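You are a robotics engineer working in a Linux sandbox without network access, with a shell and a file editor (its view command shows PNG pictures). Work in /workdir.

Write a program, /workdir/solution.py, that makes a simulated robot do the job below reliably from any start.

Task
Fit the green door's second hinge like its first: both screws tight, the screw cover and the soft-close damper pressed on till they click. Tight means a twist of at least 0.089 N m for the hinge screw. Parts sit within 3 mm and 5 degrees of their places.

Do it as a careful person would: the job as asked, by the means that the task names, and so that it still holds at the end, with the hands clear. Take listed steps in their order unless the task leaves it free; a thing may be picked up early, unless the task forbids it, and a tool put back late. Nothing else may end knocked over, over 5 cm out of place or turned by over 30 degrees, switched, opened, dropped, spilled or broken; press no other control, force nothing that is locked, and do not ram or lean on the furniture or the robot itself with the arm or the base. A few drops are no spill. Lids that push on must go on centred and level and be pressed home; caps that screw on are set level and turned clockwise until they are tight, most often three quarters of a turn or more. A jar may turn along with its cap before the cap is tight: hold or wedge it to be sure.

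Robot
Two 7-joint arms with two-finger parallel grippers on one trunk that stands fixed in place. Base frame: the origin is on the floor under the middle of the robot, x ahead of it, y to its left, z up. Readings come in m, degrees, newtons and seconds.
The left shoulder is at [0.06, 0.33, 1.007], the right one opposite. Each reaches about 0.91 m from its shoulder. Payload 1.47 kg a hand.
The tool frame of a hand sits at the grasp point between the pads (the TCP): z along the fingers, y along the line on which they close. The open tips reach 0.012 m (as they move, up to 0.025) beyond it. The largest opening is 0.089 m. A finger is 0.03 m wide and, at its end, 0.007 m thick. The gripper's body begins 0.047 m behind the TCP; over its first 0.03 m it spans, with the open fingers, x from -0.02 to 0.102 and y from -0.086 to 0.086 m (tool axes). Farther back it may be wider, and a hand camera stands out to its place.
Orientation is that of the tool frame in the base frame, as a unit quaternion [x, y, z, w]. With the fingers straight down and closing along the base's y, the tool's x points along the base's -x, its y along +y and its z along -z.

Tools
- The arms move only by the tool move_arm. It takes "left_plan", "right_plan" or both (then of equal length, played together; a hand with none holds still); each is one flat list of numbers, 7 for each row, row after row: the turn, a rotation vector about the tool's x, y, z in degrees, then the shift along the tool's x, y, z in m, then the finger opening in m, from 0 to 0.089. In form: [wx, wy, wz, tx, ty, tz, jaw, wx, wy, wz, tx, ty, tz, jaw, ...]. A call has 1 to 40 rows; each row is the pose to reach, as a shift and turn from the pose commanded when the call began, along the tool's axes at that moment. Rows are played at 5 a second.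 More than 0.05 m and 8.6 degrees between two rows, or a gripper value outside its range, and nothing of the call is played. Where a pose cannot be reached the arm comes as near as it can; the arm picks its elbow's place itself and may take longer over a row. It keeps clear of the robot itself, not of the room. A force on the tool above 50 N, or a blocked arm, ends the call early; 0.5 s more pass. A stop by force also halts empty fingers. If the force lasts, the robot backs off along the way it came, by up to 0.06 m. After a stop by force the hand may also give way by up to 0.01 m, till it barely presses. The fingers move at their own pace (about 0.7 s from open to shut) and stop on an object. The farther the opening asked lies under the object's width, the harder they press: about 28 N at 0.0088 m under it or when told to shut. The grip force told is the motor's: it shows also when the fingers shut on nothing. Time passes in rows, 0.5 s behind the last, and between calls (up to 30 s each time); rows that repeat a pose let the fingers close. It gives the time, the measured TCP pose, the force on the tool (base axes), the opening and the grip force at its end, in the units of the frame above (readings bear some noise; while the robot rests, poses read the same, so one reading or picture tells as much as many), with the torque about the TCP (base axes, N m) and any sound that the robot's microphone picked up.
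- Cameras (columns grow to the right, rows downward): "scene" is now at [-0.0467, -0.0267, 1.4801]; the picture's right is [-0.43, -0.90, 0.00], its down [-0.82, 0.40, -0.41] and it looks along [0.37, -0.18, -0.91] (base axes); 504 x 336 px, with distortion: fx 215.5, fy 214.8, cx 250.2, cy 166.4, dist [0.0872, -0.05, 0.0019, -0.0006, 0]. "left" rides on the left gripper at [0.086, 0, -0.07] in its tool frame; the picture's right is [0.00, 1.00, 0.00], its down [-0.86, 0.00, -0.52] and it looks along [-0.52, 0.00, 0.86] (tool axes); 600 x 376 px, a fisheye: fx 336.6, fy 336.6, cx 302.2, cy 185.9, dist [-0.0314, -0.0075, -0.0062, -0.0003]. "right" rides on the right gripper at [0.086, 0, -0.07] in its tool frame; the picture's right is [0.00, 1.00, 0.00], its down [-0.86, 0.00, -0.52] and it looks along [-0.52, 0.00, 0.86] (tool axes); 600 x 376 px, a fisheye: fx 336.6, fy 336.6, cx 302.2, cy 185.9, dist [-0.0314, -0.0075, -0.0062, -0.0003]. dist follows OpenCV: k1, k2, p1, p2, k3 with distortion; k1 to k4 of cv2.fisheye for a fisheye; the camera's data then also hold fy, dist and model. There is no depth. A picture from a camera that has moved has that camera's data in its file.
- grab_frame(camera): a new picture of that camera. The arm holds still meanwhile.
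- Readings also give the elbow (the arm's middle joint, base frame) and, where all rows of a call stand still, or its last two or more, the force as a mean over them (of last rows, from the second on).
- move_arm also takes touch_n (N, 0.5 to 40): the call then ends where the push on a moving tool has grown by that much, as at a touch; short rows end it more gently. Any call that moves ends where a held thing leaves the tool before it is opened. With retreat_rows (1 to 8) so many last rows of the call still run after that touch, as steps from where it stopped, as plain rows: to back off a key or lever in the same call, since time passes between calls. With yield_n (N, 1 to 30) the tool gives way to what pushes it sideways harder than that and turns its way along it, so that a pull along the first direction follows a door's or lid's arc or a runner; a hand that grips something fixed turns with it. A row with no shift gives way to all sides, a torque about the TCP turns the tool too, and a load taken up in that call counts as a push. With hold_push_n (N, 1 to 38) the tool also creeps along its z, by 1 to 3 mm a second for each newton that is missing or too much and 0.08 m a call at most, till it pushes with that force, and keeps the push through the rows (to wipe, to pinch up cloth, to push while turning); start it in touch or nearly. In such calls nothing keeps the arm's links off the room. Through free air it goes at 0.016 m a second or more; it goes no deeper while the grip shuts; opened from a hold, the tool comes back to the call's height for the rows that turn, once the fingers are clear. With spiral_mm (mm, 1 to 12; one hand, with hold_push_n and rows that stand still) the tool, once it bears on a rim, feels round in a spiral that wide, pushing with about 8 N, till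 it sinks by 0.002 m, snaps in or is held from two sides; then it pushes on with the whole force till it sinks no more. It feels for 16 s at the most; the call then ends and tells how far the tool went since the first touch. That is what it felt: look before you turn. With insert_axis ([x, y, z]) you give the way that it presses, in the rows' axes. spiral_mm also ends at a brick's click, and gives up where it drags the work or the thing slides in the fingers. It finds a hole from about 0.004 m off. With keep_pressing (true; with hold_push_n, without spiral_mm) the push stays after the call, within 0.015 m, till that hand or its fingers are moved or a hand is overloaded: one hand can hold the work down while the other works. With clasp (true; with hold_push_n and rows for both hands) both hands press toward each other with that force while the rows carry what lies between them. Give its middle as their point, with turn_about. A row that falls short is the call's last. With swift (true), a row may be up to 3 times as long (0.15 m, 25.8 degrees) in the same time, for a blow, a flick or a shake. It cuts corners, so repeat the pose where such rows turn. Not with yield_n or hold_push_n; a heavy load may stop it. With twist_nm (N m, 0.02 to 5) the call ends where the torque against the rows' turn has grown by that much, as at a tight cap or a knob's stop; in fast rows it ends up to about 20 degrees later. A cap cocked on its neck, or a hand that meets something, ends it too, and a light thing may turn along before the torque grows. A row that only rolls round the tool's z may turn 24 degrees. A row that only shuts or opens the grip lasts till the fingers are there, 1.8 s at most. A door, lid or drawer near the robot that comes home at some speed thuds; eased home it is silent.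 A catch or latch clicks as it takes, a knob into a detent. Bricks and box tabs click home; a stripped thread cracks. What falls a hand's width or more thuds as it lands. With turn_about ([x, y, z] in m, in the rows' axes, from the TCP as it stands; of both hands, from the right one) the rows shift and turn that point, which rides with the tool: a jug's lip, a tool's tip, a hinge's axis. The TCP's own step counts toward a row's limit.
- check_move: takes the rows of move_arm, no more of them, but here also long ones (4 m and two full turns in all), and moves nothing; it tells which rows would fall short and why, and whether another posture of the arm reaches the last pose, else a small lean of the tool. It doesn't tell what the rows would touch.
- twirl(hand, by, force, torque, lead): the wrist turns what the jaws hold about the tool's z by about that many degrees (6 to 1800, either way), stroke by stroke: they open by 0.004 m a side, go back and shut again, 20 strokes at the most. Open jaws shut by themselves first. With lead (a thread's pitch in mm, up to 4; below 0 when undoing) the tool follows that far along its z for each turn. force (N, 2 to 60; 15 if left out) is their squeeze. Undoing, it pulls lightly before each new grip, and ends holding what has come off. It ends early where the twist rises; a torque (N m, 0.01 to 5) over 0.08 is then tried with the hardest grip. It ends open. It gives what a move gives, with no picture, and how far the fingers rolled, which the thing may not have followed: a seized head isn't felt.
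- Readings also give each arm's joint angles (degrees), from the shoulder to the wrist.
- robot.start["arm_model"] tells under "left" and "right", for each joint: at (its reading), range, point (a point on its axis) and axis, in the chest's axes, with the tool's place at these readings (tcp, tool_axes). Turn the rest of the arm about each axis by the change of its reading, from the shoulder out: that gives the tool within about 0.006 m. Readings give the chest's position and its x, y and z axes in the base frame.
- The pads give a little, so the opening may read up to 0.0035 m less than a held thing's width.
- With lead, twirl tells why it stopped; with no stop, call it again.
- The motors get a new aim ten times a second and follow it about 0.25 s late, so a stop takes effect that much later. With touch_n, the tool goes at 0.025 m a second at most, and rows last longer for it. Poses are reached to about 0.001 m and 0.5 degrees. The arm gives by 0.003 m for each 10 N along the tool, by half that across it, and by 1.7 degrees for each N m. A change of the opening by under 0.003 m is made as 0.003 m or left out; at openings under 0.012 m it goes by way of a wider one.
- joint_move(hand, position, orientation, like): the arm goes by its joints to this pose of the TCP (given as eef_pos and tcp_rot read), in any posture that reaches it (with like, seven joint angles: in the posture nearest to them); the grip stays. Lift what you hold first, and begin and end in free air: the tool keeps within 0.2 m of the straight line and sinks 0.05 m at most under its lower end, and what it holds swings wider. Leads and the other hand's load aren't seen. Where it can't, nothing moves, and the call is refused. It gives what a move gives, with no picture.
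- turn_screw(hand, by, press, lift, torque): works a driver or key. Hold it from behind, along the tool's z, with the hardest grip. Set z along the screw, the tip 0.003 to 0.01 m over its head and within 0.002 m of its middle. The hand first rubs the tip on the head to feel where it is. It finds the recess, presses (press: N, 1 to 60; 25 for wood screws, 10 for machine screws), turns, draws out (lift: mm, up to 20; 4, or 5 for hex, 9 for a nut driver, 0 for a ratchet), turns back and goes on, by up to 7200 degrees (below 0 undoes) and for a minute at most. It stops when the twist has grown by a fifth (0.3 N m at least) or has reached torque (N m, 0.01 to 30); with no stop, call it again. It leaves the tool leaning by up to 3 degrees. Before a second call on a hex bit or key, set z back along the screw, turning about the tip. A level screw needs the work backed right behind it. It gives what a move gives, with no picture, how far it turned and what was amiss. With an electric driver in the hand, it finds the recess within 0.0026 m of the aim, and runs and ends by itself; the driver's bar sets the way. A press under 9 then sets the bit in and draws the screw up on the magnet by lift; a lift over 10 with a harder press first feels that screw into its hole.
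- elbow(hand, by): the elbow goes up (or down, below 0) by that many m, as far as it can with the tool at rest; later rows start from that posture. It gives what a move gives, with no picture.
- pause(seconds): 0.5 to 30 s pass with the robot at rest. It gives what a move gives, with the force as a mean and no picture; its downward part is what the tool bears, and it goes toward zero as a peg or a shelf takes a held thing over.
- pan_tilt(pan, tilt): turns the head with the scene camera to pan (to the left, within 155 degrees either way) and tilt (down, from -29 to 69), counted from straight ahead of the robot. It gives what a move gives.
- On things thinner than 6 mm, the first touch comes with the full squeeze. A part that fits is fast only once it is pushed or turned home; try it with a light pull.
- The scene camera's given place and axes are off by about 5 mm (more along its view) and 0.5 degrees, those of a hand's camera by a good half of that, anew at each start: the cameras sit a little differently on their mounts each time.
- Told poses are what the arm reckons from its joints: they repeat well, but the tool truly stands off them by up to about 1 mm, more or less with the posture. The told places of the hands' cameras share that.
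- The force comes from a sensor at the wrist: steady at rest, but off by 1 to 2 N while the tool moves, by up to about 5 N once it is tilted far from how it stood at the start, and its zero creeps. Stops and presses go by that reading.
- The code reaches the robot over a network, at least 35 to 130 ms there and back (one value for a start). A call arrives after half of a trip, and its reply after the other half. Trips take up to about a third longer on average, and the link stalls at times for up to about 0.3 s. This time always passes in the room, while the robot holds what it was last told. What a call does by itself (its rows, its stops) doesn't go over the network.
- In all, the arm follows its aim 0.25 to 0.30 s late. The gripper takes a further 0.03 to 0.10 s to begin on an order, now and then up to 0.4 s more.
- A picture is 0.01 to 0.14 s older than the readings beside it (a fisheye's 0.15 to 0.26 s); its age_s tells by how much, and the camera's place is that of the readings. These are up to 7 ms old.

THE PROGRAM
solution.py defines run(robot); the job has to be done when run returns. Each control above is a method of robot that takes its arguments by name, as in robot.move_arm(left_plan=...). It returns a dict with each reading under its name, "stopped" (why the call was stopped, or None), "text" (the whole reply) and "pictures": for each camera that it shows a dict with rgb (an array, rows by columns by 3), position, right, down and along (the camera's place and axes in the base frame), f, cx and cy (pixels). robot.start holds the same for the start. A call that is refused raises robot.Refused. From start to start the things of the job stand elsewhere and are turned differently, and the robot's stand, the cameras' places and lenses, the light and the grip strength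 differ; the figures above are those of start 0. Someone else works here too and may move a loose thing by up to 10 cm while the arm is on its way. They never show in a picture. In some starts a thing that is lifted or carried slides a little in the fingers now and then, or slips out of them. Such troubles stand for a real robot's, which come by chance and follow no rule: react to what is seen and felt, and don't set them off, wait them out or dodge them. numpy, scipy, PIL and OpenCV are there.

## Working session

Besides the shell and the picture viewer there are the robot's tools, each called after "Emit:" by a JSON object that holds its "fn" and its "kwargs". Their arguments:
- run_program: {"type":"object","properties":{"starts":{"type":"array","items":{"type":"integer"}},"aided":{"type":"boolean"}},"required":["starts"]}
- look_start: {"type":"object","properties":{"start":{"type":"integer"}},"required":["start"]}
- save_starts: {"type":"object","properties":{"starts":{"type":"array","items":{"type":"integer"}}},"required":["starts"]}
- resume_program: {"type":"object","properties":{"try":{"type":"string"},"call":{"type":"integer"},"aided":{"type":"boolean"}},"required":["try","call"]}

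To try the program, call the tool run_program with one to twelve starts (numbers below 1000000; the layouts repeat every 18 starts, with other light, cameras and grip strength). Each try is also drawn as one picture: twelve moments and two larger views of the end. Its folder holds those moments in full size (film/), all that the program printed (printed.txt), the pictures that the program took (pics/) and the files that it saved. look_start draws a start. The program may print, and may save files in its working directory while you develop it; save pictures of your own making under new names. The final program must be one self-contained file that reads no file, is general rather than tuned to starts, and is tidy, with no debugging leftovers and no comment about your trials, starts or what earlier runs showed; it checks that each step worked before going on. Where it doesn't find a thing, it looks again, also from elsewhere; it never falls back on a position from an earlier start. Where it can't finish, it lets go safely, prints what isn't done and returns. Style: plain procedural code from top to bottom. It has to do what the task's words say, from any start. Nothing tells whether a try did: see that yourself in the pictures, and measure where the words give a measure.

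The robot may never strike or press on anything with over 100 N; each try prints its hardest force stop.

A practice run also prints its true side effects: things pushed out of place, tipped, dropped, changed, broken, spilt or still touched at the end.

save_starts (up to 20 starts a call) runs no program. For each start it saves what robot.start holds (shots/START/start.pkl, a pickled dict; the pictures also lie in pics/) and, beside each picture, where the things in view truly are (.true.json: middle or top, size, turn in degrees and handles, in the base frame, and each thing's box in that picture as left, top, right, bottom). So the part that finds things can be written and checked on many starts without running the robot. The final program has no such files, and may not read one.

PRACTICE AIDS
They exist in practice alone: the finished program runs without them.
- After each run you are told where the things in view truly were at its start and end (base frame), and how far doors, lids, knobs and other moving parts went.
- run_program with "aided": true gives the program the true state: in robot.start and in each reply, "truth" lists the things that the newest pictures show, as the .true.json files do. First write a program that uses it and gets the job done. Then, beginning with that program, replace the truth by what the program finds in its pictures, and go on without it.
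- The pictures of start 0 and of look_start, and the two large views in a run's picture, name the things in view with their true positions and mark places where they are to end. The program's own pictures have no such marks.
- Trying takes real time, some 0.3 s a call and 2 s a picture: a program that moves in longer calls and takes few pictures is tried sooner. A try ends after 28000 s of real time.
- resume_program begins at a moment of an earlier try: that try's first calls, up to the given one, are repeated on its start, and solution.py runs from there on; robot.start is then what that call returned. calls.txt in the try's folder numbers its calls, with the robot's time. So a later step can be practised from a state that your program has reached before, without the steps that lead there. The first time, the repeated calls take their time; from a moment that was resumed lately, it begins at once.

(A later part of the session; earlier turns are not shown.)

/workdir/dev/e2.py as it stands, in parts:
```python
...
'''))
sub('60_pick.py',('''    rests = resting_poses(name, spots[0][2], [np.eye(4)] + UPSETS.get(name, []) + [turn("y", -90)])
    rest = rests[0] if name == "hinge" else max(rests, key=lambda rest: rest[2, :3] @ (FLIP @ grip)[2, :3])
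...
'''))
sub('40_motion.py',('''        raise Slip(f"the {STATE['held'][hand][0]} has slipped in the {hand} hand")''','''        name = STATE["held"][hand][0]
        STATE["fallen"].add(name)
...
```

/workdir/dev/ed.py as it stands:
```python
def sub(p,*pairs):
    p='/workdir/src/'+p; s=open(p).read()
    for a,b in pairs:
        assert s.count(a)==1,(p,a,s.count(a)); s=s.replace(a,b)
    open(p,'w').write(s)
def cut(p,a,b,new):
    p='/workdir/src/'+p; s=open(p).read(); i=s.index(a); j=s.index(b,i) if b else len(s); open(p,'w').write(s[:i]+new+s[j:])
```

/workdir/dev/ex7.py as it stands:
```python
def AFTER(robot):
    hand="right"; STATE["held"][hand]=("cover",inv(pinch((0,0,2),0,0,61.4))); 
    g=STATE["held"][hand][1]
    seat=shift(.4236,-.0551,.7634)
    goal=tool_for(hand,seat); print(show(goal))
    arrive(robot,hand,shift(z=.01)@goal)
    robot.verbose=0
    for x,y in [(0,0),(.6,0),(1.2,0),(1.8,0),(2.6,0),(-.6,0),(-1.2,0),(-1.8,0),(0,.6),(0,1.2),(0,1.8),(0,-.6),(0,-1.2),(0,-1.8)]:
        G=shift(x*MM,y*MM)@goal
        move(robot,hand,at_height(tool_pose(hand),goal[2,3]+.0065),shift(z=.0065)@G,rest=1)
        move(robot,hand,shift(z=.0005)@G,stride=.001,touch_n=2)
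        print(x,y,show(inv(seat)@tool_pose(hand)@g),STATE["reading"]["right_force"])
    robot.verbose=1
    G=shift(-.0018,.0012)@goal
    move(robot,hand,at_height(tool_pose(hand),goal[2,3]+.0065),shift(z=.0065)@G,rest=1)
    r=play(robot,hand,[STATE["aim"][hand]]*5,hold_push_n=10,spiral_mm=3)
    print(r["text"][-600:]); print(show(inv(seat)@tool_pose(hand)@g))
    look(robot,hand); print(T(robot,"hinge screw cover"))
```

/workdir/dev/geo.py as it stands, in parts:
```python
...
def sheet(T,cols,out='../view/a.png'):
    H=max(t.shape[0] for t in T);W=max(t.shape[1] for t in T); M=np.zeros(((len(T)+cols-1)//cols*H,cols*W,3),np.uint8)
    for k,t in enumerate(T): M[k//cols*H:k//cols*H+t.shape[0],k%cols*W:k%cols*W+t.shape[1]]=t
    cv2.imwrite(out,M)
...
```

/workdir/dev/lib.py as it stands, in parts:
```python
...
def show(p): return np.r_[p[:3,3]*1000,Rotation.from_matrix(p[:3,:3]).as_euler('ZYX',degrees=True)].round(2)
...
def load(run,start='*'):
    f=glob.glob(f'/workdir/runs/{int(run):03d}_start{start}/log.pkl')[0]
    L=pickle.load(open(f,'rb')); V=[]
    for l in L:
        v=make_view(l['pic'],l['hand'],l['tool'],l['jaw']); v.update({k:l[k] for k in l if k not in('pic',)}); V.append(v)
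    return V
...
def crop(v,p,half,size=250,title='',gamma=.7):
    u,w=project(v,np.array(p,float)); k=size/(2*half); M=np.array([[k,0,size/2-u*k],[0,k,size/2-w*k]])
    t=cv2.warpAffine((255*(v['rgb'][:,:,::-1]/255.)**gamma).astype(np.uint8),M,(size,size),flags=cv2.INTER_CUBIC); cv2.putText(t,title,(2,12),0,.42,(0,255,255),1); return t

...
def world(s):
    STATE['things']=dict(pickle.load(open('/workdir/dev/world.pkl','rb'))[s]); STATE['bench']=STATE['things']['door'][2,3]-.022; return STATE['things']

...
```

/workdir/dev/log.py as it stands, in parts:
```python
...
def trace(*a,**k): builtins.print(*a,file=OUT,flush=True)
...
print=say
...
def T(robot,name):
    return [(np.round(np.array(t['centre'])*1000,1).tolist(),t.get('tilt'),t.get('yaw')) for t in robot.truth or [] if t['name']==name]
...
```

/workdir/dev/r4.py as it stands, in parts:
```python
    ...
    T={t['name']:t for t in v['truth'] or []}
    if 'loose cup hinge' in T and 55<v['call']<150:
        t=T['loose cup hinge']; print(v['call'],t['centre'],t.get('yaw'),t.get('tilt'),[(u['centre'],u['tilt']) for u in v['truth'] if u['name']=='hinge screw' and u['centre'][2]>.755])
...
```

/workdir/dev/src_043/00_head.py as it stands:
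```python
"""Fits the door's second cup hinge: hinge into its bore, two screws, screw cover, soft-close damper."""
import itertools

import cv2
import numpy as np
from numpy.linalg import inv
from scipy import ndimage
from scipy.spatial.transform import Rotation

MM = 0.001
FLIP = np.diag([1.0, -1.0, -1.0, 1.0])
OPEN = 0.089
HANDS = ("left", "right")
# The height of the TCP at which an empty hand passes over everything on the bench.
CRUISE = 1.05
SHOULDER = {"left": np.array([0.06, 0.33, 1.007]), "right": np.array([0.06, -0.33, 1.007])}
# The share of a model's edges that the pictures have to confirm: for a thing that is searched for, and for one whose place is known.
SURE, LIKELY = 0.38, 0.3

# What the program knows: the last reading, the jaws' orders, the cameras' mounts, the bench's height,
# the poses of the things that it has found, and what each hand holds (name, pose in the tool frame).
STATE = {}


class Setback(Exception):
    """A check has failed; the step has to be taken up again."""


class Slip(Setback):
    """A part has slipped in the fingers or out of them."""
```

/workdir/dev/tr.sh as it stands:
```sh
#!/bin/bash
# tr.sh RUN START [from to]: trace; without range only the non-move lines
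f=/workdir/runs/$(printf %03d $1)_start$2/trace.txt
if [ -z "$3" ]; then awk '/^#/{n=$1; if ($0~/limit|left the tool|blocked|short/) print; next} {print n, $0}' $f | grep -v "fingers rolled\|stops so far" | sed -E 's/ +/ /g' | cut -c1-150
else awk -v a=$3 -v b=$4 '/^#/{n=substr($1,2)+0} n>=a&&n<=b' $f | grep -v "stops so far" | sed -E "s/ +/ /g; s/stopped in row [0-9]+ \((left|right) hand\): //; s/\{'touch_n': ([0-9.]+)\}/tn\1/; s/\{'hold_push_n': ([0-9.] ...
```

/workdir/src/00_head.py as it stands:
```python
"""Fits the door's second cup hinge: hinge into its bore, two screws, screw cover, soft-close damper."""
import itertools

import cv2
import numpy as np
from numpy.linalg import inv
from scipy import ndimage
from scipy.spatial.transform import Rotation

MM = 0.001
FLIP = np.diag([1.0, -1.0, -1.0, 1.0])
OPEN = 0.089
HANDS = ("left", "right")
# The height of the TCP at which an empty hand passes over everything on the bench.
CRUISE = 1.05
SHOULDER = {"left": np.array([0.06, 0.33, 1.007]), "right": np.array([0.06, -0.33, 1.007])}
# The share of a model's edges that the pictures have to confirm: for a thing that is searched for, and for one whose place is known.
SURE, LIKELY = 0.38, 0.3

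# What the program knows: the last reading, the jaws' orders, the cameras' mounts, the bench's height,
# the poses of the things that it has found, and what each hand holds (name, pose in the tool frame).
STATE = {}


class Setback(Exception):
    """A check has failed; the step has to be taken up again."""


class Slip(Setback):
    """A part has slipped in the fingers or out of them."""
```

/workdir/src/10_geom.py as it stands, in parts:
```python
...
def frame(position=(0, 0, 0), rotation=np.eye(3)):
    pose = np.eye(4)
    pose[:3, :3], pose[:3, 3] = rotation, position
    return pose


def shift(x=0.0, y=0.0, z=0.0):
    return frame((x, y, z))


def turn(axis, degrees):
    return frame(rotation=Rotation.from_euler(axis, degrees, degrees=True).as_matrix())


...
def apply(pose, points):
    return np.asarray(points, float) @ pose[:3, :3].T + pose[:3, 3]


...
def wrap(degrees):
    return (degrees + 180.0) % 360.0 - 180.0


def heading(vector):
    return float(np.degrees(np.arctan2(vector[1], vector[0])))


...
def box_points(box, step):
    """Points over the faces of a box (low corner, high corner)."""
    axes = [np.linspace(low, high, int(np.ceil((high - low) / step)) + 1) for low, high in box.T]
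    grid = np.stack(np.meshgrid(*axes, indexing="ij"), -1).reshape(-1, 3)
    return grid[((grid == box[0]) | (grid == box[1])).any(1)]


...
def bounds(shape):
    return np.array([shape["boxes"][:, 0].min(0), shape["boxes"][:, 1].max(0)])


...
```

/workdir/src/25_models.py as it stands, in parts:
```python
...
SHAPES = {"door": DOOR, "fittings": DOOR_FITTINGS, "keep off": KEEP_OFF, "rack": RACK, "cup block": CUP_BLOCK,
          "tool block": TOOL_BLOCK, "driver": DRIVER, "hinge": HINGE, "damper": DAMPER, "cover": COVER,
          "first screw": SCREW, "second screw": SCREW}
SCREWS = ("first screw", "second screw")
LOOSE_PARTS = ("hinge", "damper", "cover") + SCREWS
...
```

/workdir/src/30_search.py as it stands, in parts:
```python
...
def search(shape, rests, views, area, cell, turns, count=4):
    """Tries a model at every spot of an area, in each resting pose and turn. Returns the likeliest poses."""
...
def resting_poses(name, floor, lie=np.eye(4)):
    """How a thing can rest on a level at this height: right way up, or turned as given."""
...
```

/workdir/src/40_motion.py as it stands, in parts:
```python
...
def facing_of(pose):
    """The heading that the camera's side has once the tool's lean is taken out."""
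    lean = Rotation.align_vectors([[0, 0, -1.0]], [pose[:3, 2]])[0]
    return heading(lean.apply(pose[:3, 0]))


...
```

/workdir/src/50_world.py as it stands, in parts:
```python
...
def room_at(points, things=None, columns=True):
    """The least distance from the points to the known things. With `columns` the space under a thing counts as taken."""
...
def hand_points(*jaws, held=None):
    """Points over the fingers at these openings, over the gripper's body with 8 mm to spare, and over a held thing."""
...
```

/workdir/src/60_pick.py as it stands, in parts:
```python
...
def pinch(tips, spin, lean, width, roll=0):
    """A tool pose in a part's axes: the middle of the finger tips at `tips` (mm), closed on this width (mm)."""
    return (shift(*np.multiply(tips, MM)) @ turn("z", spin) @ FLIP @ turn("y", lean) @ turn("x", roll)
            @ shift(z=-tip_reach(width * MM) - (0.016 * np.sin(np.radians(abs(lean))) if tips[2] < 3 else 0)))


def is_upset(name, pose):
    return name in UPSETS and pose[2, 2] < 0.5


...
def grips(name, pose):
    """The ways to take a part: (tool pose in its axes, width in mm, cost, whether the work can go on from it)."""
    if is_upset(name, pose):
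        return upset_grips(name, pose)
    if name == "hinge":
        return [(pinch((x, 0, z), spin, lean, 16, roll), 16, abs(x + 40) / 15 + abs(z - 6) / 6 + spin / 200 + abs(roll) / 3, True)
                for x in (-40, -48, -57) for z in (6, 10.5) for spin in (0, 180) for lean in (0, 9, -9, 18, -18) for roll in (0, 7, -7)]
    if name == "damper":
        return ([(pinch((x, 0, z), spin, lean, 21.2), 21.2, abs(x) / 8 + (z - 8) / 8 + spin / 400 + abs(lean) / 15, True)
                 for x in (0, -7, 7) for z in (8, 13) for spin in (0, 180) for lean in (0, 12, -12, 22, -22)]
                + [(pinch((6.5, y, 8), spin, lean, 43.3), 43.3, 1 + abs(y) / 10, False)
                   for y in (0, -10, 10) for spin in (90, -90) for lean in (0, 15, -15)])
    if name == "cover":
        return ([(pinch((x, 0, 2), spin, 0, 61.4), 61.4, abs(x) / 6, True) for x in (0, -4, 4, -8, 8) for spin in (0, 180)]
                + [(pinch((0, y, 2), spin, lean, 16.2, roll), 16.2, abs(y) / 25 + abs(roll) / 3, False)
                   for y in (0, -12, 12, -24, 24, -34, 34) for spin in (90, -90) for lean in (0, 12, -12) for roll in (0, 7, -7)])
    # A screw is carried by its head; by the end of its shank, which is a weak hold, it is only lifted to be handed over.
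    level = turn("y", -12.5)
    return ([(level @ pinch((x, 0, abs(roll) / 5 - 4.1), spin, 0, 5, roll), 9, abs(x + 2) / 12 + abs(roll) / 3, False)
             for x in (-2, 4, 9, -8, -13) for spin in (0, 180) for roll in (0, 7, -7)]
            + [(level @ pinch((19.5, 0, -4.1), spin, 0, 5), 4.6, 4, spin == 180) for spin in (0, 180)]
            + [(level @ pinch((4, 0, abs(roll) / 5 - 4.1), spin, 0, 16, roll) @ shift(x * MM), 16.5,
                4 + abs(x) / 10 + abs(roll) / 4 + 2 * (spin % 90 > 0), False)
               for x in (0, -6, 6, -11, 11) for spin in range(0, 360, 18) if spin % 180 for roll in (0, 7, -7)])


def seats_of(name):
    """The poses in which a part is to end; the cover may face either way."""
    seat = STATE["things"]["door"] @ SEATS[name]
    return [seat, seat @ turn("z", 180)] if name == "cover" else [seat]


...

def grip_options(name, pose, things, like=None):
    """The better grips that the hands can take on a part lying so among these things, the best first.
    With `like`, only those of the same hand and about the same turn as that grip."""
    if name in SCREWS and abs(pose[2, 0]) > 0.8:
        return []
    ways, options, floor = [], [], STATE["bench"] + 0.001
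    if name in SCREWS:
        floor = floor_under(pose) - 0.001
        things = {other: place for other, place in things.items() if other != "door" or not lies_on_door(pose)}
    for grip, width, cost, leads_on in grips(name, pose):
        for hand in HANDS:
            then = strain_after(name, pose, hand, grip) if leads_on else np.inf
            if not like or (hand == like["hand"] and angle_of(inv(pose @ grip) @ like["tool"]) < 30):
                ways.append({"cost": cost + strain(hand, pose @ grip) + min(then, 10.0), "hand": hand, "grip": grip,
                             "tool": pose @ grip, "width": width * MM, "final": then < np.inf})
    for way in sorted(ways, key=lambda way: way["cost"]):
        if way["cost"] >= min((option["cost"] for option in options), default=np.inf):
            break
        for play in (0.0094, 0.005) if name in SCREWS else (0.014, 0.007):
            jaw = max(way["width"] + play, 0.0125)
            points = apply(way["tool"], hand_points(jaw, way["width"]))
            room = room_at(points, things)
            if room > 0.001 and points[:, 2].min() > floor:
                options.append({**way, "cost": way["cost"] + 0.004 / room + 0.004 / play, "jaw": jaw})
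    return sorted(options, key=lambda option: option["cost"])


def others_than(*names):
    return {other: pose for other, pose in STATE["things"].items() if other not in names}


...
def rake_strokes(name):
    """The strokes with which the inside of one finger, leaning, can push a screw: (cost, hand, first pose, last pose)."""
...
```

```bash
cd /workdir && dev/tr.sh 45 31 | sed -n '/== step 3/,/== step 4/p' | cut -c1-110 | awk '!/found (hinge|damper|cover)/' | head -75; cat dev/lib.py
```

```text
#93 == step 3 start the first screw at call 93
#98 first screw seen 0.67 [482.75 51.05 766.43 62.84 12.5 0. ]
#100 first screw seen 0.66 [482.61 51.05 766.45 61.12 12.5 0. ]
#108 slid? 0.45 0.69 [-1.06 -0.24 2.3 0.02 0.46 0. ]
#108 held first screw 0.69 [-1.06 -0.24 2.3 0.02 0.46 0. ]
#112 offered 0.59 [ 0.07 -0.52 -2.37 -0.02 -0.06 0. ]
#123 slid? 0.4 0.71 [-2.37 0.02 -3.46 0.04 -0.43 -0. ]
#123 held first screw 0.71 [-2.37 0.02 -3.46 0.04 -0.43 -0. ]
#123 fixed hinge 0.66 [ 0.52 -0.11 -0.06 0.47 -0.09 -0. ]
#125 flange 0.0038903731654162943
#129 peck 0 0 3.0 [-3. 0.19 -0.1 -0.09 -0.07 -0.14]
#133 peck -0.7 8.572527594031472e-17 3.0 [-3.01 -1.12 -0.02 0.01 0.16 0.02]
#137 peck 0.35000000000000003 -0.606217782649107 3.0 [-2.99 0.32 0.39 -0.1 -0.24 0.02]
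#141 peck 0.35000000000000003 0.606217782649107 3.1 [-3.11 0.52 -0.65 0.01 0.16 0.1 ]
#145 peck -0.3500000000000003 -0.6062177826491069 3.1 [-3.1 -0.56 0.54 0.16 -0.01 -0.3 ]
#149 peck 0.7 0.0 3.1 [-3.1 0.99 -0. 0.16 -0.01 0.18]
#153 peck -0.3499999999999998 0.6062177826491071 3.2 [-3.21 0.08 -0.39 0.09 0.07 -0.23]
#157 peck 8.572527594031472e-17 1.4 3.0 [-3.01 0.55 -1.73 0.09 0.07 0.18]
#161 peck -2.5717582782094415e-16 -1.4 3.1 [-3.11 -0.63 0.9 0.09 0.07 0.18]
#165 peck -1.212435565298214 -0.7000000000000001 3.0 [-3.01 -1.35 0.27 0.09 0.07 -0.14]
#169 peck 1.2124355652982142 0.6999999999999998 3.0 [-3.01 1.2 -0.2 0.09 0.07 0.34]
#173 peck 1.2124355652982137 -0.7000000000000006 3.0 [-3.01 1.46 0.46 0.09 0.07 -0.14]
#177 peck -1.2124355652982142 0.6999999999999998 2.9 [-2.89 -1.59 -0.88 -0.34 -0.13 -0.14]
#180 held first screw 0.69 [ 0.12 -0.1 0.06 0. -0.01 0. ]
#180 fixed hinge 0.66 [ 0.76 0.01 -0.01 0.5 -0.03 -0. ]
#182 flange 0.003634629591184657
#186 peck 0 0 2.9 [-2.88 0.13 -0.43 0.13 -0.34 0.34]
#190 peck -0.7 8.572527594031472e-17 3.2 [-3.23 -0.13 -0.12 -0.21 0.42 -0.14]
#194 peck 0.35000000000000003 -0.606217782649107 3.1 [-3.08 0.04 0.47 0.13 -0.34 -0.14]
#198 peck 0.35000000000000003 0.606217782649107 2.9 [-2.92 0.57 -0.49 0.03 0.32 0.34]
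#202 peck -0.3500000000000003 -0.6062177826491069 3.2 [-3.19 0.11 0.53 -0.18 -0.15 -0.14]
#206 peck 0.7 0.0 3.2 [-3.18 0.37 -0.49 0.3 -0.35 -0.23]
#210 peck -0.3499999999999998 0.6062177826491071 3.0 [-3.02 -0.74 -0.72 0.03 0.32 -0.14]
#214 peck 8.572527594031472e-17 1.4 3.0 [-2.99 0.68 -1.27 -0.1 -0.23 0.18]
#218 peck -2.5717582782094415e-16 -1.4 3.2 [-3.22 0.31 1.53 0.1 0.24 -0.3 ]
#222 peck -1.212435565298214 -0.7000000000000001 3.1 [-3.09 -1.99 0.09 -0.1 -0.23 0.18]
#226 peck 1.2124355652982142 0.6999999999999998 3.1 [-3.12 1.58 0.22 0.1 0.23 0.18]
#230 peck 1.2124355652982137 -0.7000000000000006 3.2 [-3.19 0.98 0.92 -0.1 -0.24 -0.3 ]
#234 peck -1.2124355652982142 0.6999999999999998 3.1 [-3.12 -0.39 -0.86 0.03 0.32 0.18]
#237 held first screw 0.71 [ 0.08 -0. 0.12 0. -0.03 0. ]
#237 fixed hinge 0.67 [ 1.19 -0.04 -0.14 0.46 0.07 -0. ]
#239 flange 0.00369966287583956
#243 peck 0 0 3.2 [-3.21 0.07 -0. 0.09 0.07 -0.14]
#247 peck -0.7 8.572527594031472e-17 3.1 [-3.1 -1.15 -0.26 -0.09 -0.07 0.02]
#251 peck 0.35000000000000003 -0.606217782649107 3.2 [-3.2 0.23 0.59 -0.09 -0.07 0.02]
#255 peck 0.35000000000000003 0.606217782649107 3.0 [-3. 0.65 -0.65 -0.09 -0.07 0.02]
#259 peck -0.3500000000000003 -0.6062177826491069 3.1 [-3.11 -0.26 -0.03 0.26 0.22 0.02]
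#263 peck 0.7 0.0 3.0 [-2.98 0.8 0.78 0.13 -0.34 0.02]
#267 peck -0.3499999999999998 0.6062177826491071 3.0 [-3.02 -0.23 -0.85 -0.29 0.35 0.02]
#271 peck 8.572527594031472e-17 1.4 2.9 [-2.89 0.46 -1.67 -0.01 -0.16 0.02]
#275 peck -2.5717582782094415e-16 -1.4 3.0 [-2.99 -0.67 1.28 -0.01 -0.16 0.02]
#279 peck -1.212435565298214 -0.7000000000000001 3.3 [-3.32 -1.4 0.45 0.19 0.31 0.02]
#283 peck 1.2124355652982142 0.6999999999999998 3.0 [-2.99 0.95 -0.47 -0.01 -0.16 0.02]
#287 peck 1.2124355652982137 -0.7000000000000006 3.3 [-3.29 1.67 0.67 -0.01 -0.16 0.02]
#291 peck -1.2124355652982142 0.6999999999999998 3.0 [-3.03 -0.99 -0.62 -0.05 0.41 0.1 ]
#292 start the first screw: the first screw does not take
#316 found first screw 0.32 0.13 0.16 0.18 0.62 [483.76 121.06 766.43 93.39 12.5 -0. ]
#316 found second screw 0.13 0.16 0.18 0.43 [ 482.66 57.4 766.24 130.59 -89.96 -130.59]
#350 found second screw 0.12 0.13 0.21 0.42 [ 486.1 55.03 766.24 -153. -89.97 153. ]
#350 == step 3 start the first screw at call 350
#352 first screw seen 0.59 [483.41 121.29 766.43 94.34 12.5 0. ]
#354 first screw seen 0.65 [484.69 121.54 766.43 95.15 12.5 0. ]
#364 slid? 0.45 0.64 [-0.82 -0.25 2.66 0.01 0.41 0. ]
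#364 held first screw 0.64 [-0.82 -0.25 2.66 0.01 0.41 0. ]
#368 offered 0.38 [-0.01 -1.19 0.17 -0.01 0.01 0. ]
#379 slid? 0.33 0.69 [ 0.55 -0.03 -3.58 -0. -0.32 -0. ]
#379 held first screw 0.69 [ 0.55 -0.03 -3.58 -0. -0.32 -0. ]
#379 fixed hinge 0.65 [ 0.85 0.16 -0.11 0.51 -0.08 -0. ]
#382 flange 0.0010259836067945116
#385 peck 0 0 0.6 [-0.6 -0.52 -0.01 0.32 -0.03 -0.23]
#389 pull 5.5
#392 == step 4 start the second screw at call 392
import glob,pickle,sys
exec(''.join(open(f).read() for f in sorted(glob.glob('/workdir/src/*.py'))))
from scipy.optimize import least_squares
import geo
from geo import sheet
np.set_printoptions(precision=4,suppress=True,linewidth=200)
STATE.update(mount={'left':NOMINAL_MOUNT,'right':NOMINAL_MOUNT},things={},held={},bench=.74,fallen=set(),**{'false screws':[]})
def old_mount(x): return frame(geo.MOUNT_P+x[:3],geo.MOUNT_R@Rotation.from_rotvec(x[3:6]).as_matrix())
def old_views(run,x,name):
    L=pickle.load(open(f'/workdir/runs/{run}/log.pkl','rb')); STATE['mount'][name]=old_mount(x)
    return [make_view(l['cam'],name,frame(l['p'],l['R']),l['jaw']) for l in L]
def overlay(shape,pose,view,size=360,pad=12,title='',gamma=.7):
    e=visible_edges(shape,pose,view); uv=project(view,apply(pose,e[:,:3] if len(e)>3 else shape['edges'][:,:3]))
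    c=(uv.min(0)+uv.max(0))/2; w=min(600,(uv.max(0)-uv.min(0)).max()+2*pad); k=size/w
    M=np.array([[k,0,size/2-c[0]*k],[0,k,size/2-c[1]*k]]); t=cv2.warpAffine((255*(view['rgb'][:,:,::-1]/255.)**gamma).astype(np.uint8),M,(size,size),flags=cv2.INTER_CUBIC)
    if len(e)>3:
        for u,v in uv@M[:,:2].T+M[:,2]: cv2.circle(t,(int(u*16),int(v*16)),14,(0,0,255),-1,cv2.LINE_AA,4)
    cv2.putText(t,title,(2,12),0,.42,(0,255,255),1); return t
def fit_dims(make,d0,groups,iters=(5,3,2,2,1.5,1.5),sig=1.5,free=(5,5,5,5,5,5)):
    """groups: list of [views,pose]; d0: dict of dims"""
    keys=list(d0); d=np.array([d0[k] for k in keys],float); D0=d.copy(); n=len(d)
    for reach in iters:
        sh=make(**dict(zip(keys,d))); J=[];G=[];W=[]
        for gi,(views,pose) in enumerate(groups):
            for v in views:
                eye=apply(inv(pose),lens_pose(v)[:3,3])
                def alle(s):
                    parts=[s['edges']]
                    for a,b,r in s['rods']:
                        a,b=np.array(a,float),np.array(b,float); q=unit(np.cross(b-a,eye/MM-(a+b)/2))*r
                        parts+=[line(a+sd*q,b+sd*q,spacing=1.0) for sd in(1,-1)]
                    return np.vstack(parts)
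                A=alle(sh); e=visible_edges(sh,pose,v)
                if len(e)<4: continue
                idx=np.array([np.argmin(np.abs(A[:,:6]-r[:6]).sum(1)) for r in e])
                il=inv(lens_pose(v))@pose; px,al,nr=edge_normals(v,il,e); g,c=nearest_edges(v,px,al,nr,reach)
                j=np.zeros((len(e),n+6*len(groups)))
                for k in range(n):
                    for h in(1e-4,-1e-4):
                        dd=d.copy(); dd[k]+=h; B=alle(make(**dict(zip(keys,dd))))
                        if len(B)==len(A): j[:,k]=((to_pixels(v,apply(il,B[idx,:3]))-px)*nr).sum(1)/h; break
                for k in range(6): j[:,n+6*gi+k]=((to_pixels(v,apply(il@SMALL_STEPS[k],e[:,:3]))-px)*nr).sum(1)/1e-5
                J.append(j);G.append(g);W.append(c*e[:,6])
        J=np.vstack(J);G=np.concatenate(G);W=np.concatenate(W); s=np.zeros(J.shape[1])
        pr=np.r_[np.full(n,sig**-2.),np.tile((np.maximum(free,1e-4)*np.repeat([MM,np.pi/180],3))**-2,len(groups))]
        for _ in range(6):
            t=W/(1+((G-J@s)/(.35*reach))**2)**1.5; s=np.linalg.solve(J.T@(J*t[:,None])+np.diag(pr),J.T@(t*G)-np.r_[(d-D0)*sig**-2,np.zeros(6*len(groups))])
        d+=s[:n]
        for gi,g in enumerate(groups): g[1]=g[1]@nudge(s[n+6*gi:n+6*gi+6])
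    print({k:round(float(x),2) for k,x in zip(keys,d)},'med',np.median(np.abs(G-J@s)[W>.3]))
    return make(**dict(zip(keys,d)))
def show(p): return np.r_[p[:3,3]*1000,Rotation.from_matrix(p[:3,:3]).as_euler('ZYX',degrees=True)].round(2)
survey_=survey
def survey(s): return load(6 if s<9 else 7,s)
def load(run,start='*'):
    f=glob.glob(f'/workdir/runs/{int(run):03d}_start{start}/log.pkl')[0]
    L=pickle.load(open(f,'rb')); V=[]
    for l in L:
        v=make_view(l['pic'],l['hand'],l['tool'],l['jaw']); v.update({k:l[k] for k in l if k not in('pic',)}); V.append(v)
    return V
def thumb(v,sc=.6,title=''):
    t=cv2.resize(v['rgb'][:,:,::-1],None,fx=sc,fy=sc,interpolation=cv2.INTER_AREA if sc<1 else cv2.INTER_CUBIC); cv2.putText(t,title,(2,12),0,.42,(0,255,255),1); return t


def edge_normals(view, in_lens, edges):
    pixels = to_pixels(view, apply(in_lens, edges[:, :3]))
    along = unit(to_pixels(view, apply(in_lens, edges[:, :3] + 0.0005 * edges[:, 3:6])) - pixels)
    return pixels, along, np.c_[-along[:, 1], along[:, 0]]
SMALL_STEPS = [nudge(1e-5 * np.eye(6)[k]) for k in range(6)]
def cal(s):
    m,D=pickle.load(open('/workdir/dev/cal.pkl','rb'))[s]; STATE['mount']=dict(m); return survey(s),D
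def truths(V):
    out={}
    for v in V:
        for t in v['truth'] or []:
            L=out.setdefault(t['name'],[])
            if not any(np.linalg.norm(np.subtract(t['centre'],u['centre']))<.003 for u in L): L.append(t)
    return out
def crop(v,p,half,size=250,title='',gamma=.7):
    u,w=project(v,np.array(p,float)); k=size/(2*half); M=np.array([[k,0,size/2-u*k],[0,k,size/2-w*k]])
    t=cv2.warpAffine((255*(v['rgb'][:,:,::-1]/255.)**gamma).astype(np.uint8),M,(size,size),flags=cv2.INTER_CUBIC); cv2.putText(t,title,(2,12),0,.42,(0,255,255),1); return t

def behind_fingers(view, points, g=0.0008):
    return hidden_by(grown(finger_boxes(view["jaw"]),g), apply(inv(view["tool"]), points), STATE["mount"][view["hand"]][:3, 3])
def world(s):
    STATE['things']=dict(pickle.load(open('/workdir/dev/world.pkl','rb'))[s]); STATE['bench']=STATE['things']['door'][2,3]-.022; return STATE['things']

trace=print
```

```bash
cd /workdir && cat > dev/a4.py <<'EOF'
import glob,re,sys
for run in (43,45):
  for f in sorted(glob.glob('/workdir/runs/%03d_start*/trace.txt'%run)):
    s=re.search(r'start(\d+)',f)[1]; out=[]; held=None; cur=None
    for l in open(f):
        w=l.split()
        if l.startswith('held') and 'screw' in l: held=re.search(r'\[(.*)\]',l)[1].split()[:3]
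        if l.startswith('flange'): cur=[float(w[1])*1000,held,0,None]; out.append(cur)
        if l.startswith('peck') and cur: cur[2]+=1; cur[3]=(round(float(w[1]),1),round(float(w[2]),1),w[3])
        if l.startswith('== step'): cur=None
    print(run,s,' | '.join('L%.1f h(%s,%s) n%d%s'%(c[0],c[1][0],c[1][2],c[2],'' if c[2]==1 else c[3]) for c in out))
EOF
python3 dev/a4.py
```

```text
43 11 
43 12 L1.3 h(0.17,-0.21) n2(-0.7, 0.0, '0.6') | L-1.2 h(0.4,-0.38) n4(0.4, 0.6, '0.8')
43 26 
43 27 L1.5 h(0.25,-0.27) n1 | L-1.7 h(0.3,-0.32) n3(0.4, -0.6, '1.2')
43 29 L0.2 h(-0.02,-0.22) n1 | L-2.1 h(-0.08,-0.16) n2(-0.7, 0.0, '1.3')
43 30 L-0.5 h(-0.12,-0.06) n1 | L-1.8 h(-0.12,-0.06) n1
43 33 L-0.5 h(-0.03,-0.14) n1 | L-2.6 h(0.28,-0.5) n1
43 4 L0.1 h(0.36,-0.52) n1 | L-0.0 h(-0.23,0.07) n1
43 5 L-2.5 h(-0.45,0.26) n1 | L-1.4 h(2.8,0.35) n3(0.4, -0.6, '1.0')
43 9 L0.7 h(0.,0.03) n1 | L-2.3 h(0.81,-0.97) n1
45 18 
45 19 L-0.6 h(0.57,-0.91) n1 | L-1.8 h(0.21,-0.35) n1
45 20 L-0.6 h(-0.51,0.34) n1 | L-3.0 h(0.36,-0.57) n1
45 21 L-0.8 h(-0.18,0.04) n1 | L-1.9 h(0.13,-0.28) n1
45 22 L2.3 h(-0.5,0.49) n8(0.0, 1.4, '0.5') | L2.8 h(0.18,-0.22) n3(0.4, -0.6, '3.0')
45 23 L2.6 h(-2.95,0.14) n8(0.0, 1.4, '0.8') | L1.3 h(0.15,-0.28) n1
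45 24 L-1.3 h(0.1,-0.21) n2(-0.7, 0.0, '0.0') | L-2.5 h(-0.17,0.11) n1
45 25 L-0.6 h(-0.01,-0.15) n1 | L-2.2 h(0.72,-0.89) n1
45 28 L0.4 h(0.09,-0.2) n1 | L-0.2 h(0.27,-0.38) n1
45 31 L3.9 h(-2.37,-3.46) n13(-1.2, 0.7, '2.9') | L3.6 h(0.12,0.06) n13(-1.2, 0.7, '3.1') | L3.7 h(0.08,0.12) n13(-1.2, 0.7, '3.0') | L1.0 h(0.55,-3.58) n1 | L-0.5 h(0.12,-0.26) n1
45 32 L-0.2 h(0.45,-0.74) n1 | L1.2 h(-2.23,-3.72) n13(-1.2, 0.7, '3.1') | L3.1 h(0.15,-0.01) n13(-1.2, 0.7, '3.2') | L3.4 h(0.1,0.03) n8(0.0, 1.4, '0.6')
45 34 L-0.0 h(0.53,-0.77) n1 | L-0.4 h(0.28,-0.38) n13(-1.2, 0.7, '3.1') | L1.6 h(-0.08,-0.04) n5(-0.4, -0.6, '1.3')
```

```bash
cd /workdir && dev/tr.sh 45 22 | sed -n '/== step 3/,$p' | cut -c1-120 | awk '!/found (hinge|damper|cover)/ && !/peck/' | head -60; dev/tr.sh 45 32 | sed -n '/== step 3/,/== step 5/p' | cut -c1-120 | awk '!/found (hinge|damper|cover)/ && !/peck/' | head -14;  dev/tr.sh 45 34 | sed -n '/== step 2/,/== step 3/p' | cut -c1-120 | head -12
```

```text
#104 == step 3 start the first screw at call 104
#108 first screw seen 0.7 [484.39 1.05 766.6 93.24 12.5 0. ]
#110 first screw seen 0.61 [484.34 0.94 766.51 95.73 12.5 -0. ]
#118 slid? 0.38 0.66 [ 3.74 -0.07 -1.53 -0. 0.55 -0. ]
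#118 held first screw 0.66 [ 3.74 -0.07 -1.53 -0. 0.55 -0. ]
#122 offered 0.3 [ 0.05 -1.02 0.98 -0.02 -0.03 0. ]
#134 held first screw 0.72 [-0.5 -0.09 0.49 0. -0.04 0. ]
#134 fixed hinge 0.61 [ 0.49 0.15 -0.02 0.04 -0.15 -0. ]
#137 flange 0.002295020200855147
#172 pull 2.5999999999999996
#175 == step 4 start the second screw at call 175
#180 second screw seen 0.63 [484.44 71.47 766.57 92.7 12.5 -0. ]
#182 second screw seen 0.04 [485.94 76.84 766.51 -58.23 12.5 0. ]
#200 found second screw 0.0 0.12 0.18 0.53 [492.71 6.89 766.51 88.48 12.5 0. ]
#204 second screw seen 0.6 [494.15 6.35 766.51 94.08 12.5 0. ]
#206 second screw seen 0.63 [494.47 5.84 766.61 93.5 12.5 0. ]
#214 slid? 0.35 0.64 [2.53 0. 0.48 0.01 0.66 0. ]
#214 held second screw 0.64 [2.53 0. 0.48 0.01 0.66 0. ]
#218 offered 0.35 [ 0. -1.76 1.51 0.01 0. 0. ]
#230 slid? 0.46 0.6 [-3.55 -0.31 -4.38 -0.11 -7.25 0.02]
#230 held second screw 0.46 [ 0.18 -0.42 -0.22 -0.02 -0.02 0. ]
#230 fixed hinge 0.57 [ 0.45 -0.4 -0.06 -0.79 -0.34 0. ]
#232 flange 0.0028053256215764266
#247 start the second screw: the second screw has slipped in the right hand
#301 found second screw 0.17 0.18 0.25 [591.53 165.29 766.51 -77.82 12.5 0. ]
#335 found second screw 0.17 0.18 0.22 [414.88 69.96 766.51 -0.96 12.5 0. ]
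#335 start the second screw: not to be seen: second screw
#354 found second screw 0.2 0.18 0.54 [436.59 -31.57 766.51 -2.75 12.5 0. ]
#354 == step 4 start the second screw at call 354
#359 second screw seen 0.26 [443.74 -30.44 766.51 161.35 12.5 0. ]
#376 found second screw 0.55 0.21 0.23 0.44 [436.95 -31.69 766.51 -3.95 12.5 0. ]
#381 second screw seen 0.27 [442.95 -33.46 766.51 120.04 12.5 0. ]
#383 second screw seen 0.17 [440.08 -23.95 766.51 -51.42 12.5 0. ]
#388 start the second screw: the fingers did not get the second screw
#407 found second screw 0.35 0.22 0.21 0.25 [436.26 -31.7 766.7 4.39 12.5 0. ]
#441 found second screw 0.3 0.18 0.16 0.51 [ 434.87 -28.68 766.32 -149.38 -89.95 149.38]
#441 == step 4 start the second screw at call 441
#465 found second screw 0.23 0.21 0.18 0.56 [436.51 -28.43 766.51 0.35 12.5 0. ]
#470 second screw seen 0.17 [437.09 -34.83 766.51 44.11 12.5 0. ]
#487 found second screw 0.51 0.21 0.18 0.0 [436.65 -28.48 766.51 -0.2 12.5 0. ]
#492 second screw seen 0.3 [ 441.46 -29.69 766.51 -111.28 12.5 0. ]
#494 second screw seen 0.16 [ 441.99 -30.33 766.51 -121.43 12.5 0. ]
#499 start the second screw: the fingers did not get the second screw
#518 found second screw 0.49 0.22 0.18 0.47 [436.48 -28.49 766.51 0.54 12.5 -0. ]
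#518 == step 4 start the second screw at call 518
#523 second screw seen 0.25 [ 441.72 -27.64 766.51 -104.91 12.5 0. ]
#540 found second screw 0.49 0.23 0.18 0.0 [437.2 -28.2 766.51 -1.7 12.5 0. ]
#545 second screw seen 0.17 [436.38 -34.48 766.51 40.18 12.5 0. ]
#547 second screw seen 0.25 [443.74 -28.73 766.51 154.63 12.5 0. ]
#552 start the second screw: the fingers did not get the second screw
#605 found second screw 0.44 0.17 0.21 0.5 [ 435.38 -28.39 766.32 -141.26 -89.96 141.26]
#605 == step 4 start the second screw at call 605
#629 found second screw 0.43 0.2 0.15 0.44 [ 435.89 -28.51 766.32 -103.56 -89.99 103.56]
#663 found second screw 0.5 0.17 0.17 0.51 [435.43 -28.77 766.32 -87.88 -89.91 87.88]
#687 found second screw 0.23 0.21 0.18 0.47 [437.23 -28.19 766.51 -3.03 12.5 0. ]
#692 second screw seen 0.24 [ 441.97 -28.85 766.51 -128.02 12.5 0. ]
#709 found second screw 0.49 0.23 0.17 0.51 [436.26 -28.54 766.51 7.41 12.5 0. ]
#714 second screw seen 0.31 [ 441.42 -30.03 766.51 -112.95 12.5 0. ]
#716 second screw seen 0.24 [443.96 -27.56 766.51 171.48 12.5 0. ]
#721 start the second screw: the fingers did not get the second screw
#104 == step 3 start the first screw at call 104
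#108 first screw seen 0.58 [486.98 2.64 766.18 115.36 12.5 0. ]
#110 first screw seen 0.6 [486.6 1.93 766.18 119.46 12.5 0. ]
#118 slid? 0.31 0.59 [-0.54 0.43 2.87 -0.01 0.43 0. ]
#118 held first screw 0.59 [-0.54 0.43 2.87 -0.01 0.43 0. ]
#122 offered 0.42 [ 0.03 0. -0.33 -0.03 -0. -0. ]
#127 start the first screw: the fingers did not get the first screw
#187 found first screw 0.39 0.12 0.12 0.25 0.59 [483.8 67.94 766.18 91.37 12.5 0. ]
#187 found second screw 0.12 0.12 0.25 0.51 [482.38 0.14 766.18 98.55 12.5 0. ]
#187 == step 3 start the first screw at call 187
#189 first screw seen 0.59 [484.05 69.1 766.18 91.57 12.5 0. ]
#191 first screw seen 0.58 [483.6 69.05 766.2 87.5 12.5 0. ]
#199 held first screw 0.61 [ 0.3 0.45 0.52 -0.01 0.02 0. ]
#203 offered 0.6 [-0.03 0.41 0.31 0.08 -0.05 -0. ]
#73 == step 2 seat the hinge at call 73
#77 hinge seen 0.57 [370.58 -75.52 756.52 150.84 16.71 -6.27]
#79 hinge seen 0.38 [377.6 -42.72 746.82 86.5 5.5 9.62]
#79 seat the hinge: there is no room to take the hinge
#98 found hinge 0.39 0.18 0.16 0.15 0.15 0.16 0.1 0.65 [304.17 -21.88 755.95 166.07 -18.99 -0.38]
#98 found damper 0.56 0.55 0.17 [282.17 39.28 740. 53.93 0.46 -0.15]
#98 found cover 0.67 [ 332.87 -173.03 739.65 109.19 0.11 0.24]
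#98 found first screw 0.57 0.11 0.08 [484.31 1.05 766.16 89.84 12.5 0. ]
#98 found second screw 0.57 0.11 0.08 [487.11 73.01 766.08 117.98 12.5 0. ]
#98 == step 2 seat the hinge at call 98
#103 hinge seen 0.62 [304.44 -21.92 755.87 165.8 -18.65 -0.3 ]
#105 hinge seen 0.61 [304.61 -22.03 755.9 166.01 -18.5 -0.8 ]
```

```bash
cd /workdir/dev && cat > a5.py <<'EOF'
from lib import *
V=load(45,22)
I=[i for i,v in enumerate(V) if 336<v['call']<385]
ims=[]
for i in I:
    v=V[i]; STATE.update(v['state'])
    ims.append(crop(v,[.431,-.03,.766],55 if v['tool'][2,3]<.87 else 40,240,'%d'%v['call']))
sheet(ims[:12],6)
print([t for t in V[I[3]]['truth'] if t['name']=='hinge screw'])
EOF
python3 a5.py
```

```text
[{'name': 'hinge screw', 'centre': [0.424, -0.078, 0.767], 'size': [0.009, 0.009, 0.016], 'yaw': 101.0, 'tilt': 0, 'foot_top_z': [0.759, 0.775]}, {'name': 'hinge screw', 'centre': [0.433, -0.032, 0.766], 'size': [0.009, 0.009, 0.016], 'yaw': -75.0, 'tilt': 88, 'foot_top_z': [0.76, 0.772]}]
```

View /workdir/view/a.png

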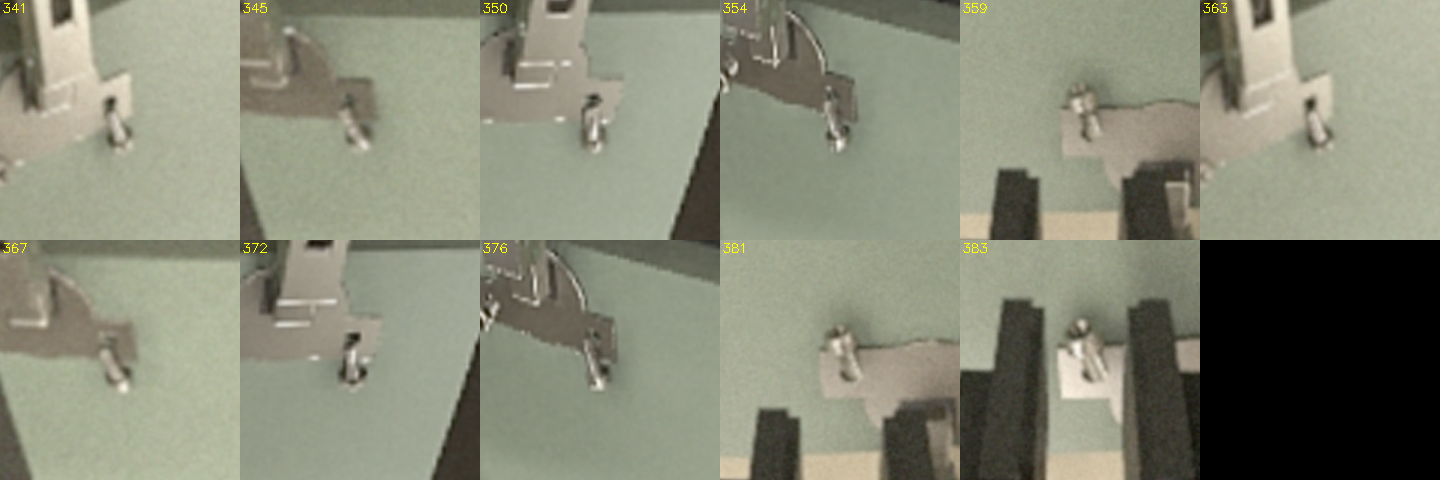

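```bash
cd /workdir/dev && cat > a6.py <<'EOF'
from lib import *
import re
N={'hinge':'loose cup hinge','cover':'hinge screw cover','damper':'soft-close damper','first screw':'hinge screw','second screw':'hinge screw'}
for run in (36,38,40,43,44,45):
  for f in sorted(glob.glob('/workdir/runs/%03d_start*/log.pkl'%run)):
    s=re.search(r'start(\d+)',f)[1]; L=pickle.load(open(f,'rb'))
    for a,b in zip(L,L[1:]):
        if a['state']['held'] or b['state']['held'] or b['call']-a['call']>6: continue
        ta=a['truth'] or []; tb=b['truth'] or []
        for name,p in a['state']['things'].items():
            if name not in N: continue
            c=apply(p,bounds(SHAPES[name]).mean(0))
            near=lambda T:[t for t in T if t['name']==N[name] and np.linalg.norm(np.subtract(t['centre'],c))<.012]
            if near(ta) and not near(tb) and np.linalg.norm(b['tool'][:2,3]-c[:2])<.06:
                later=[t for l in L[L.index(b):][:6] for t in l['truth'] or [] if t['name']==N[name] and not any(u['name']==t['name'] and np.linalg.norm(np.subtract(t['centre'],u['centre']))<.004 for u in ta)]
                later=[t for t in later if np.linalg.norm(np.subtract(t['centre'],c))<.13]
                if later:
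                    t=later[0]; STATE.update(a['state']); D=STATE['things']['door']
                    print(run,s,b['call'],name,'moved %.0f'%(1000*np.linalg.norm(np.subtract(t['centre'],near(ta)[0]['centre']))),'turn',wrap(t['yaw']-near(ta)[0]['yaw']),'door axes',(apply(inv(D),t['centre'])*1000).round(),'room %.0f'%(1000*room_at(np.array([t['centre']])+[0,0,.003],{k:v for k,v in others_than(name).items() if k!='door' or t['centre'][2]<.76})))
EOF
sed -i 's/L\[L.index(b):\]/L[[id(x) for x in L].index(id(b)):]/' a6.py; time python3 a6.py
```

```text
36 0 34 second screw moved 86 turn -63.0 door axes [-65.  73. -19.] room 40
36 1 94 first screw moved 82 turn 142.0 door axes [-154.   -5.  -18.] room 25
38 4 130 first screw moved 59 turn -61.0 door axes [-131.  -16.  -18.] room 9
38 5 72 first screw moved 86 turn 12.0 door axes [-132.  376.  -20.] room 100
38 7 94 second screw moved 52 turn -47.0 door axes [-130. -122.  -19.] room 16
40 13 199 damper moved 72 turn -4.0 door axes [-107.   72.  -12.] room 73
40 15 116 second screw moved 94 turn 171.0 door axes [-87.  13. -19.] room 16
40 17 110 second screw moved 81 turn -80.0 door axes [-166.   81.  -19.] room 59
40 6 80 first screw moved 100 turn 110.0 door axes [-70. -33. -19.] room 21
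40 8 108 second screw moved 63 turn -128.0 door axes [-173.  -19.  -19.] room 36
40 9 83 first screw moved 81 turn 152.0 door axes [-162.   46.  -19.] room 75
43 11 82 first screw moved 78 turn -13.0 door axes [ -41. -242.  -19.] room 35
43 12 362 cover moved 51 turn 3.0 door axes [-99.  38. -17.] room 41
43 27 447 second screw moved 77 turn 169.0 door axes [-80. 101. -18.] room 52
43 33 68 first screw moved 83 turn 37.0 door axes [-94.  20. -19.] room 24
44 11 49 first screw moved 67 turn 154.0 door axes [-178. -197.  -19.] room 41
45 18 49 first screw moved 84 turn 130.0 door axes [  20. -110.  -19.] room 18
45 20 49 first screw moved 92 turn 109.0 door axes [-148.  248.  -18.] room 100
45 22 182 second screw moved 67 turn 3.0 door axes [80. 65.  3.] room 71
45 32 110 second screw moved 112 turn 37.0 door axes [68. 35. 65.] room 62
45 34 79 hinge moved 87 turn 13.0 door axes [-84.  27.  -9.] room 58
real	0m1.870s
user	0m0.842s
sys	0m1.120s
```

```bash
cd /workdir/dev && cat > _e.py <<'EOF'
from ed import *
cut('60_pick.py','''    # A screw is carried by its head;''','''def seats_of''','''    return SCREW_GRIPS


''')
sub('60_pick.py',('''def is_upset(name, pose):''','''def screw_grips():
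    """A screw is carried by its head, or else end to end; by its point, which is a weak hold, it is only lifted to be handed over."""
    level, offsets = turn("y", -12.5), (0, -6, 6, -11, 11)
    ways = [(level @ pinch((19.5, 0, -4.1), spin, 0, 5), 4.6, 4, spin == 180) for spin in (0, 180)]
    for spin in range(0, 360, 18):
        middle, width, cost = (4, 16.5, 4 + 2 * (spin % 90 > 0)) if spin % 180 else (-2, 9, 0)
        stands = [(x, 0, roll, 0) for x in offsets for roll in (0, 7, -7)]
        if spin % 180 == 0:
            stands += [(10 * np.sign(lean), lean, roll, 0) for lean in (10, -10, 20, -20) for roll in (0, 7, -7)]
            stands += [(x, 0, roll, 0) for x in offsets for roll in (13, -13)] + [(x, 0, 0, 3.4) for x in offsets]
        for x, lean, roll, rise in stands:
            tips = (middle + x * np.cos(np.radians(spin)), x * np.sin(np.radians(spin)), abs(roll) / 5 + rise - 4.1)
            ways.append((level @ pinch(tips, spin, lean, 5, roll), width, cost + abs(x) / 11 + abs(lean) / 8 + (roll / 5) ** 2 + 2 * rise, False))
    return ways


def is_upset(name, pose):'''),("    return SCREW_GRIPS\n","    return screw_grips()\n"))
EOF
python3 _e.py; cat > a7.py <<'EOF'
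from lib import *
import time
from multiprocessing import Pool
name=sys.argv[1]; L=[int(x) for x in sys.argv[2].split(',')]; hinge=len(sys.argv)>3
def job(a):
    s,x,y=a; world(s); T=STATE['things']; STATE['fitted']=set()
    for k in LOOSE_PARTS: T.pop(k,None)
    if hinge: T['hinge']=T['door']
    rng=np.random.default_rng(abs(int(x*1e4+y*1e7))); D=T['door']; p=apply(D,[x,y,0]); on=-.02<x<.178 and -.066<y<.226
    pose=shift(*p[:2])@turn('z',rng.uniform(0,360))@resting_poses(name,D[2,3] if on else STATE['bench'])[0]
    pts=apply(pose,np.vstack([box_points(b,.005) for b in SHAPES[name]['boxes']]))
    r=room_at(pts,{k:v for k,v in T.items() if k!='door' or not on},False)
    if r<0 or (not on and -.03<x<.19 and -.075<y<.235): return ' '
    o=grip_options(name,pose,T)
    if o: return '.' if o[0]['cost']<16 else ':' if o[0]['cost']<20 else ';'
    if name in SCREWS:
        T[name]=pose
        if rake_strokes(name): return 'r'
    return 'X' if r>.012 else 'x'
xs=np.arange(.17,-.2,-.015); ys=np.arange(.38,-.27,-.012)
with Pool() as P:
  for s in L:
    R=P.map(job,[(s,x,y) for x in xs for y in ys],8); R=np.array(R).reshape(len(xs),-1)
    print(s,{c:int((R==c).sum()) for c in '.:;rxX'})
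    for row in R: print(''.join(row))
EOF
nproc; time OMP_NUM_THREADS=1 python3 a7.py 'first screw' 0,14
```

```text
2
Still running in the background as job /tmp/bash_jobs.1000/cfe31cd45044 (pid 9753).
```

```bash
kill -- -$(cat /tmp/bash_jobs.1000/cfe31cd45044/pid); cd /workdir/dev && cat > _e.py <<'EOF'
from ed import *
sub('40_motion.py',('''    lean = Rotation.align_vectors([[0, 0, -1.0]], [pose[:3, 2]])[0]
    return heading(lean.apply(pose[:3, 0]))
''','''    return heading((pose[0, 0] - pose[1, 1], pose[1, 0] + pose[0, 1]))
'''))
sub('00_head.py',("import itertools\n","import functools\nimport itertools\n"))
sub('60_pick.py',("def screw_grips():","@functools.cache\ndef screw_grips():"),
('''            points = apply(way["tool"], hand_points(jaw, way["width"]))
''','''            points = apply(way["tool"], closing_points(jaw, way["width"]))
'''),
('''def grip_options(name''','''@functools.cache
def closing_points(jaw, width):
    return hand_points(jaw, width)


def grip_options(name'''))
EOF
python3 _e.py; cat > _t.py <<'EOF'
from lib import *
import time,cProfile
for _ in range(5):
    p=frame(rotation=Rotation.random().as_matrix()); print(facing_of(p), heading(Rotation.align_vectors([[0, 0, -1.0]], [p[:3, 2]])[0].apply(p[:3,0])))
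V=load(45,18); STATE.update(V[-1]['state']); T=STATE['things']
for n in SCREWS+('hinge',):
    t=time.time(); o=grip_options(n,T[n],others_than(n)); print(n,time.time()-t,len(o),o and (o[0]['cost'],show(o[0]['tool']),o[0]['hand']))
print(len(screw_grips()),len(closing_points(.018,.009)))
p=T['second screw']; p=shift(.06,0.01)@p
t=time.time(); o=grip_options(SCREWS[1],p,others_than(SCREWS[1])); print(time.time()-t,len(o))
t=time.time(); o=rake_strokes(SCREWS[1]); print(time.time()-t,len(o))
EOF
python3 _t.py
```

```text
141.53753100994484 141.53753100994484
-105.11917386725986 -105.11917386725986
135.53325154542486 135.53325154542486
-34.54632982215984 -34.54632982215985
-15.562626394695211 -15.562626394695222
first screw 0.040633201599121094 2 (np.float64(4.939020586946488), array([ 488.4 ,   22.73,  787.26, -107.74,    0.  , -180.  ]), 'left')
second screw 3.6971263885498047 12 (np.float64(20.35789263243125), array([ 432.55, -151.42,  766.47,   85.16,    0.  ,  173.  ]), 'right')
hinge 0.029117584228515625 2 (np.float64(2.463711850127811), array([ 294.27, -250.76,  774.57,   74.58,   -0.09,  179.82]), 'right')
356 3190
3.9592323303222656 0
0.40993428230285645 0
```

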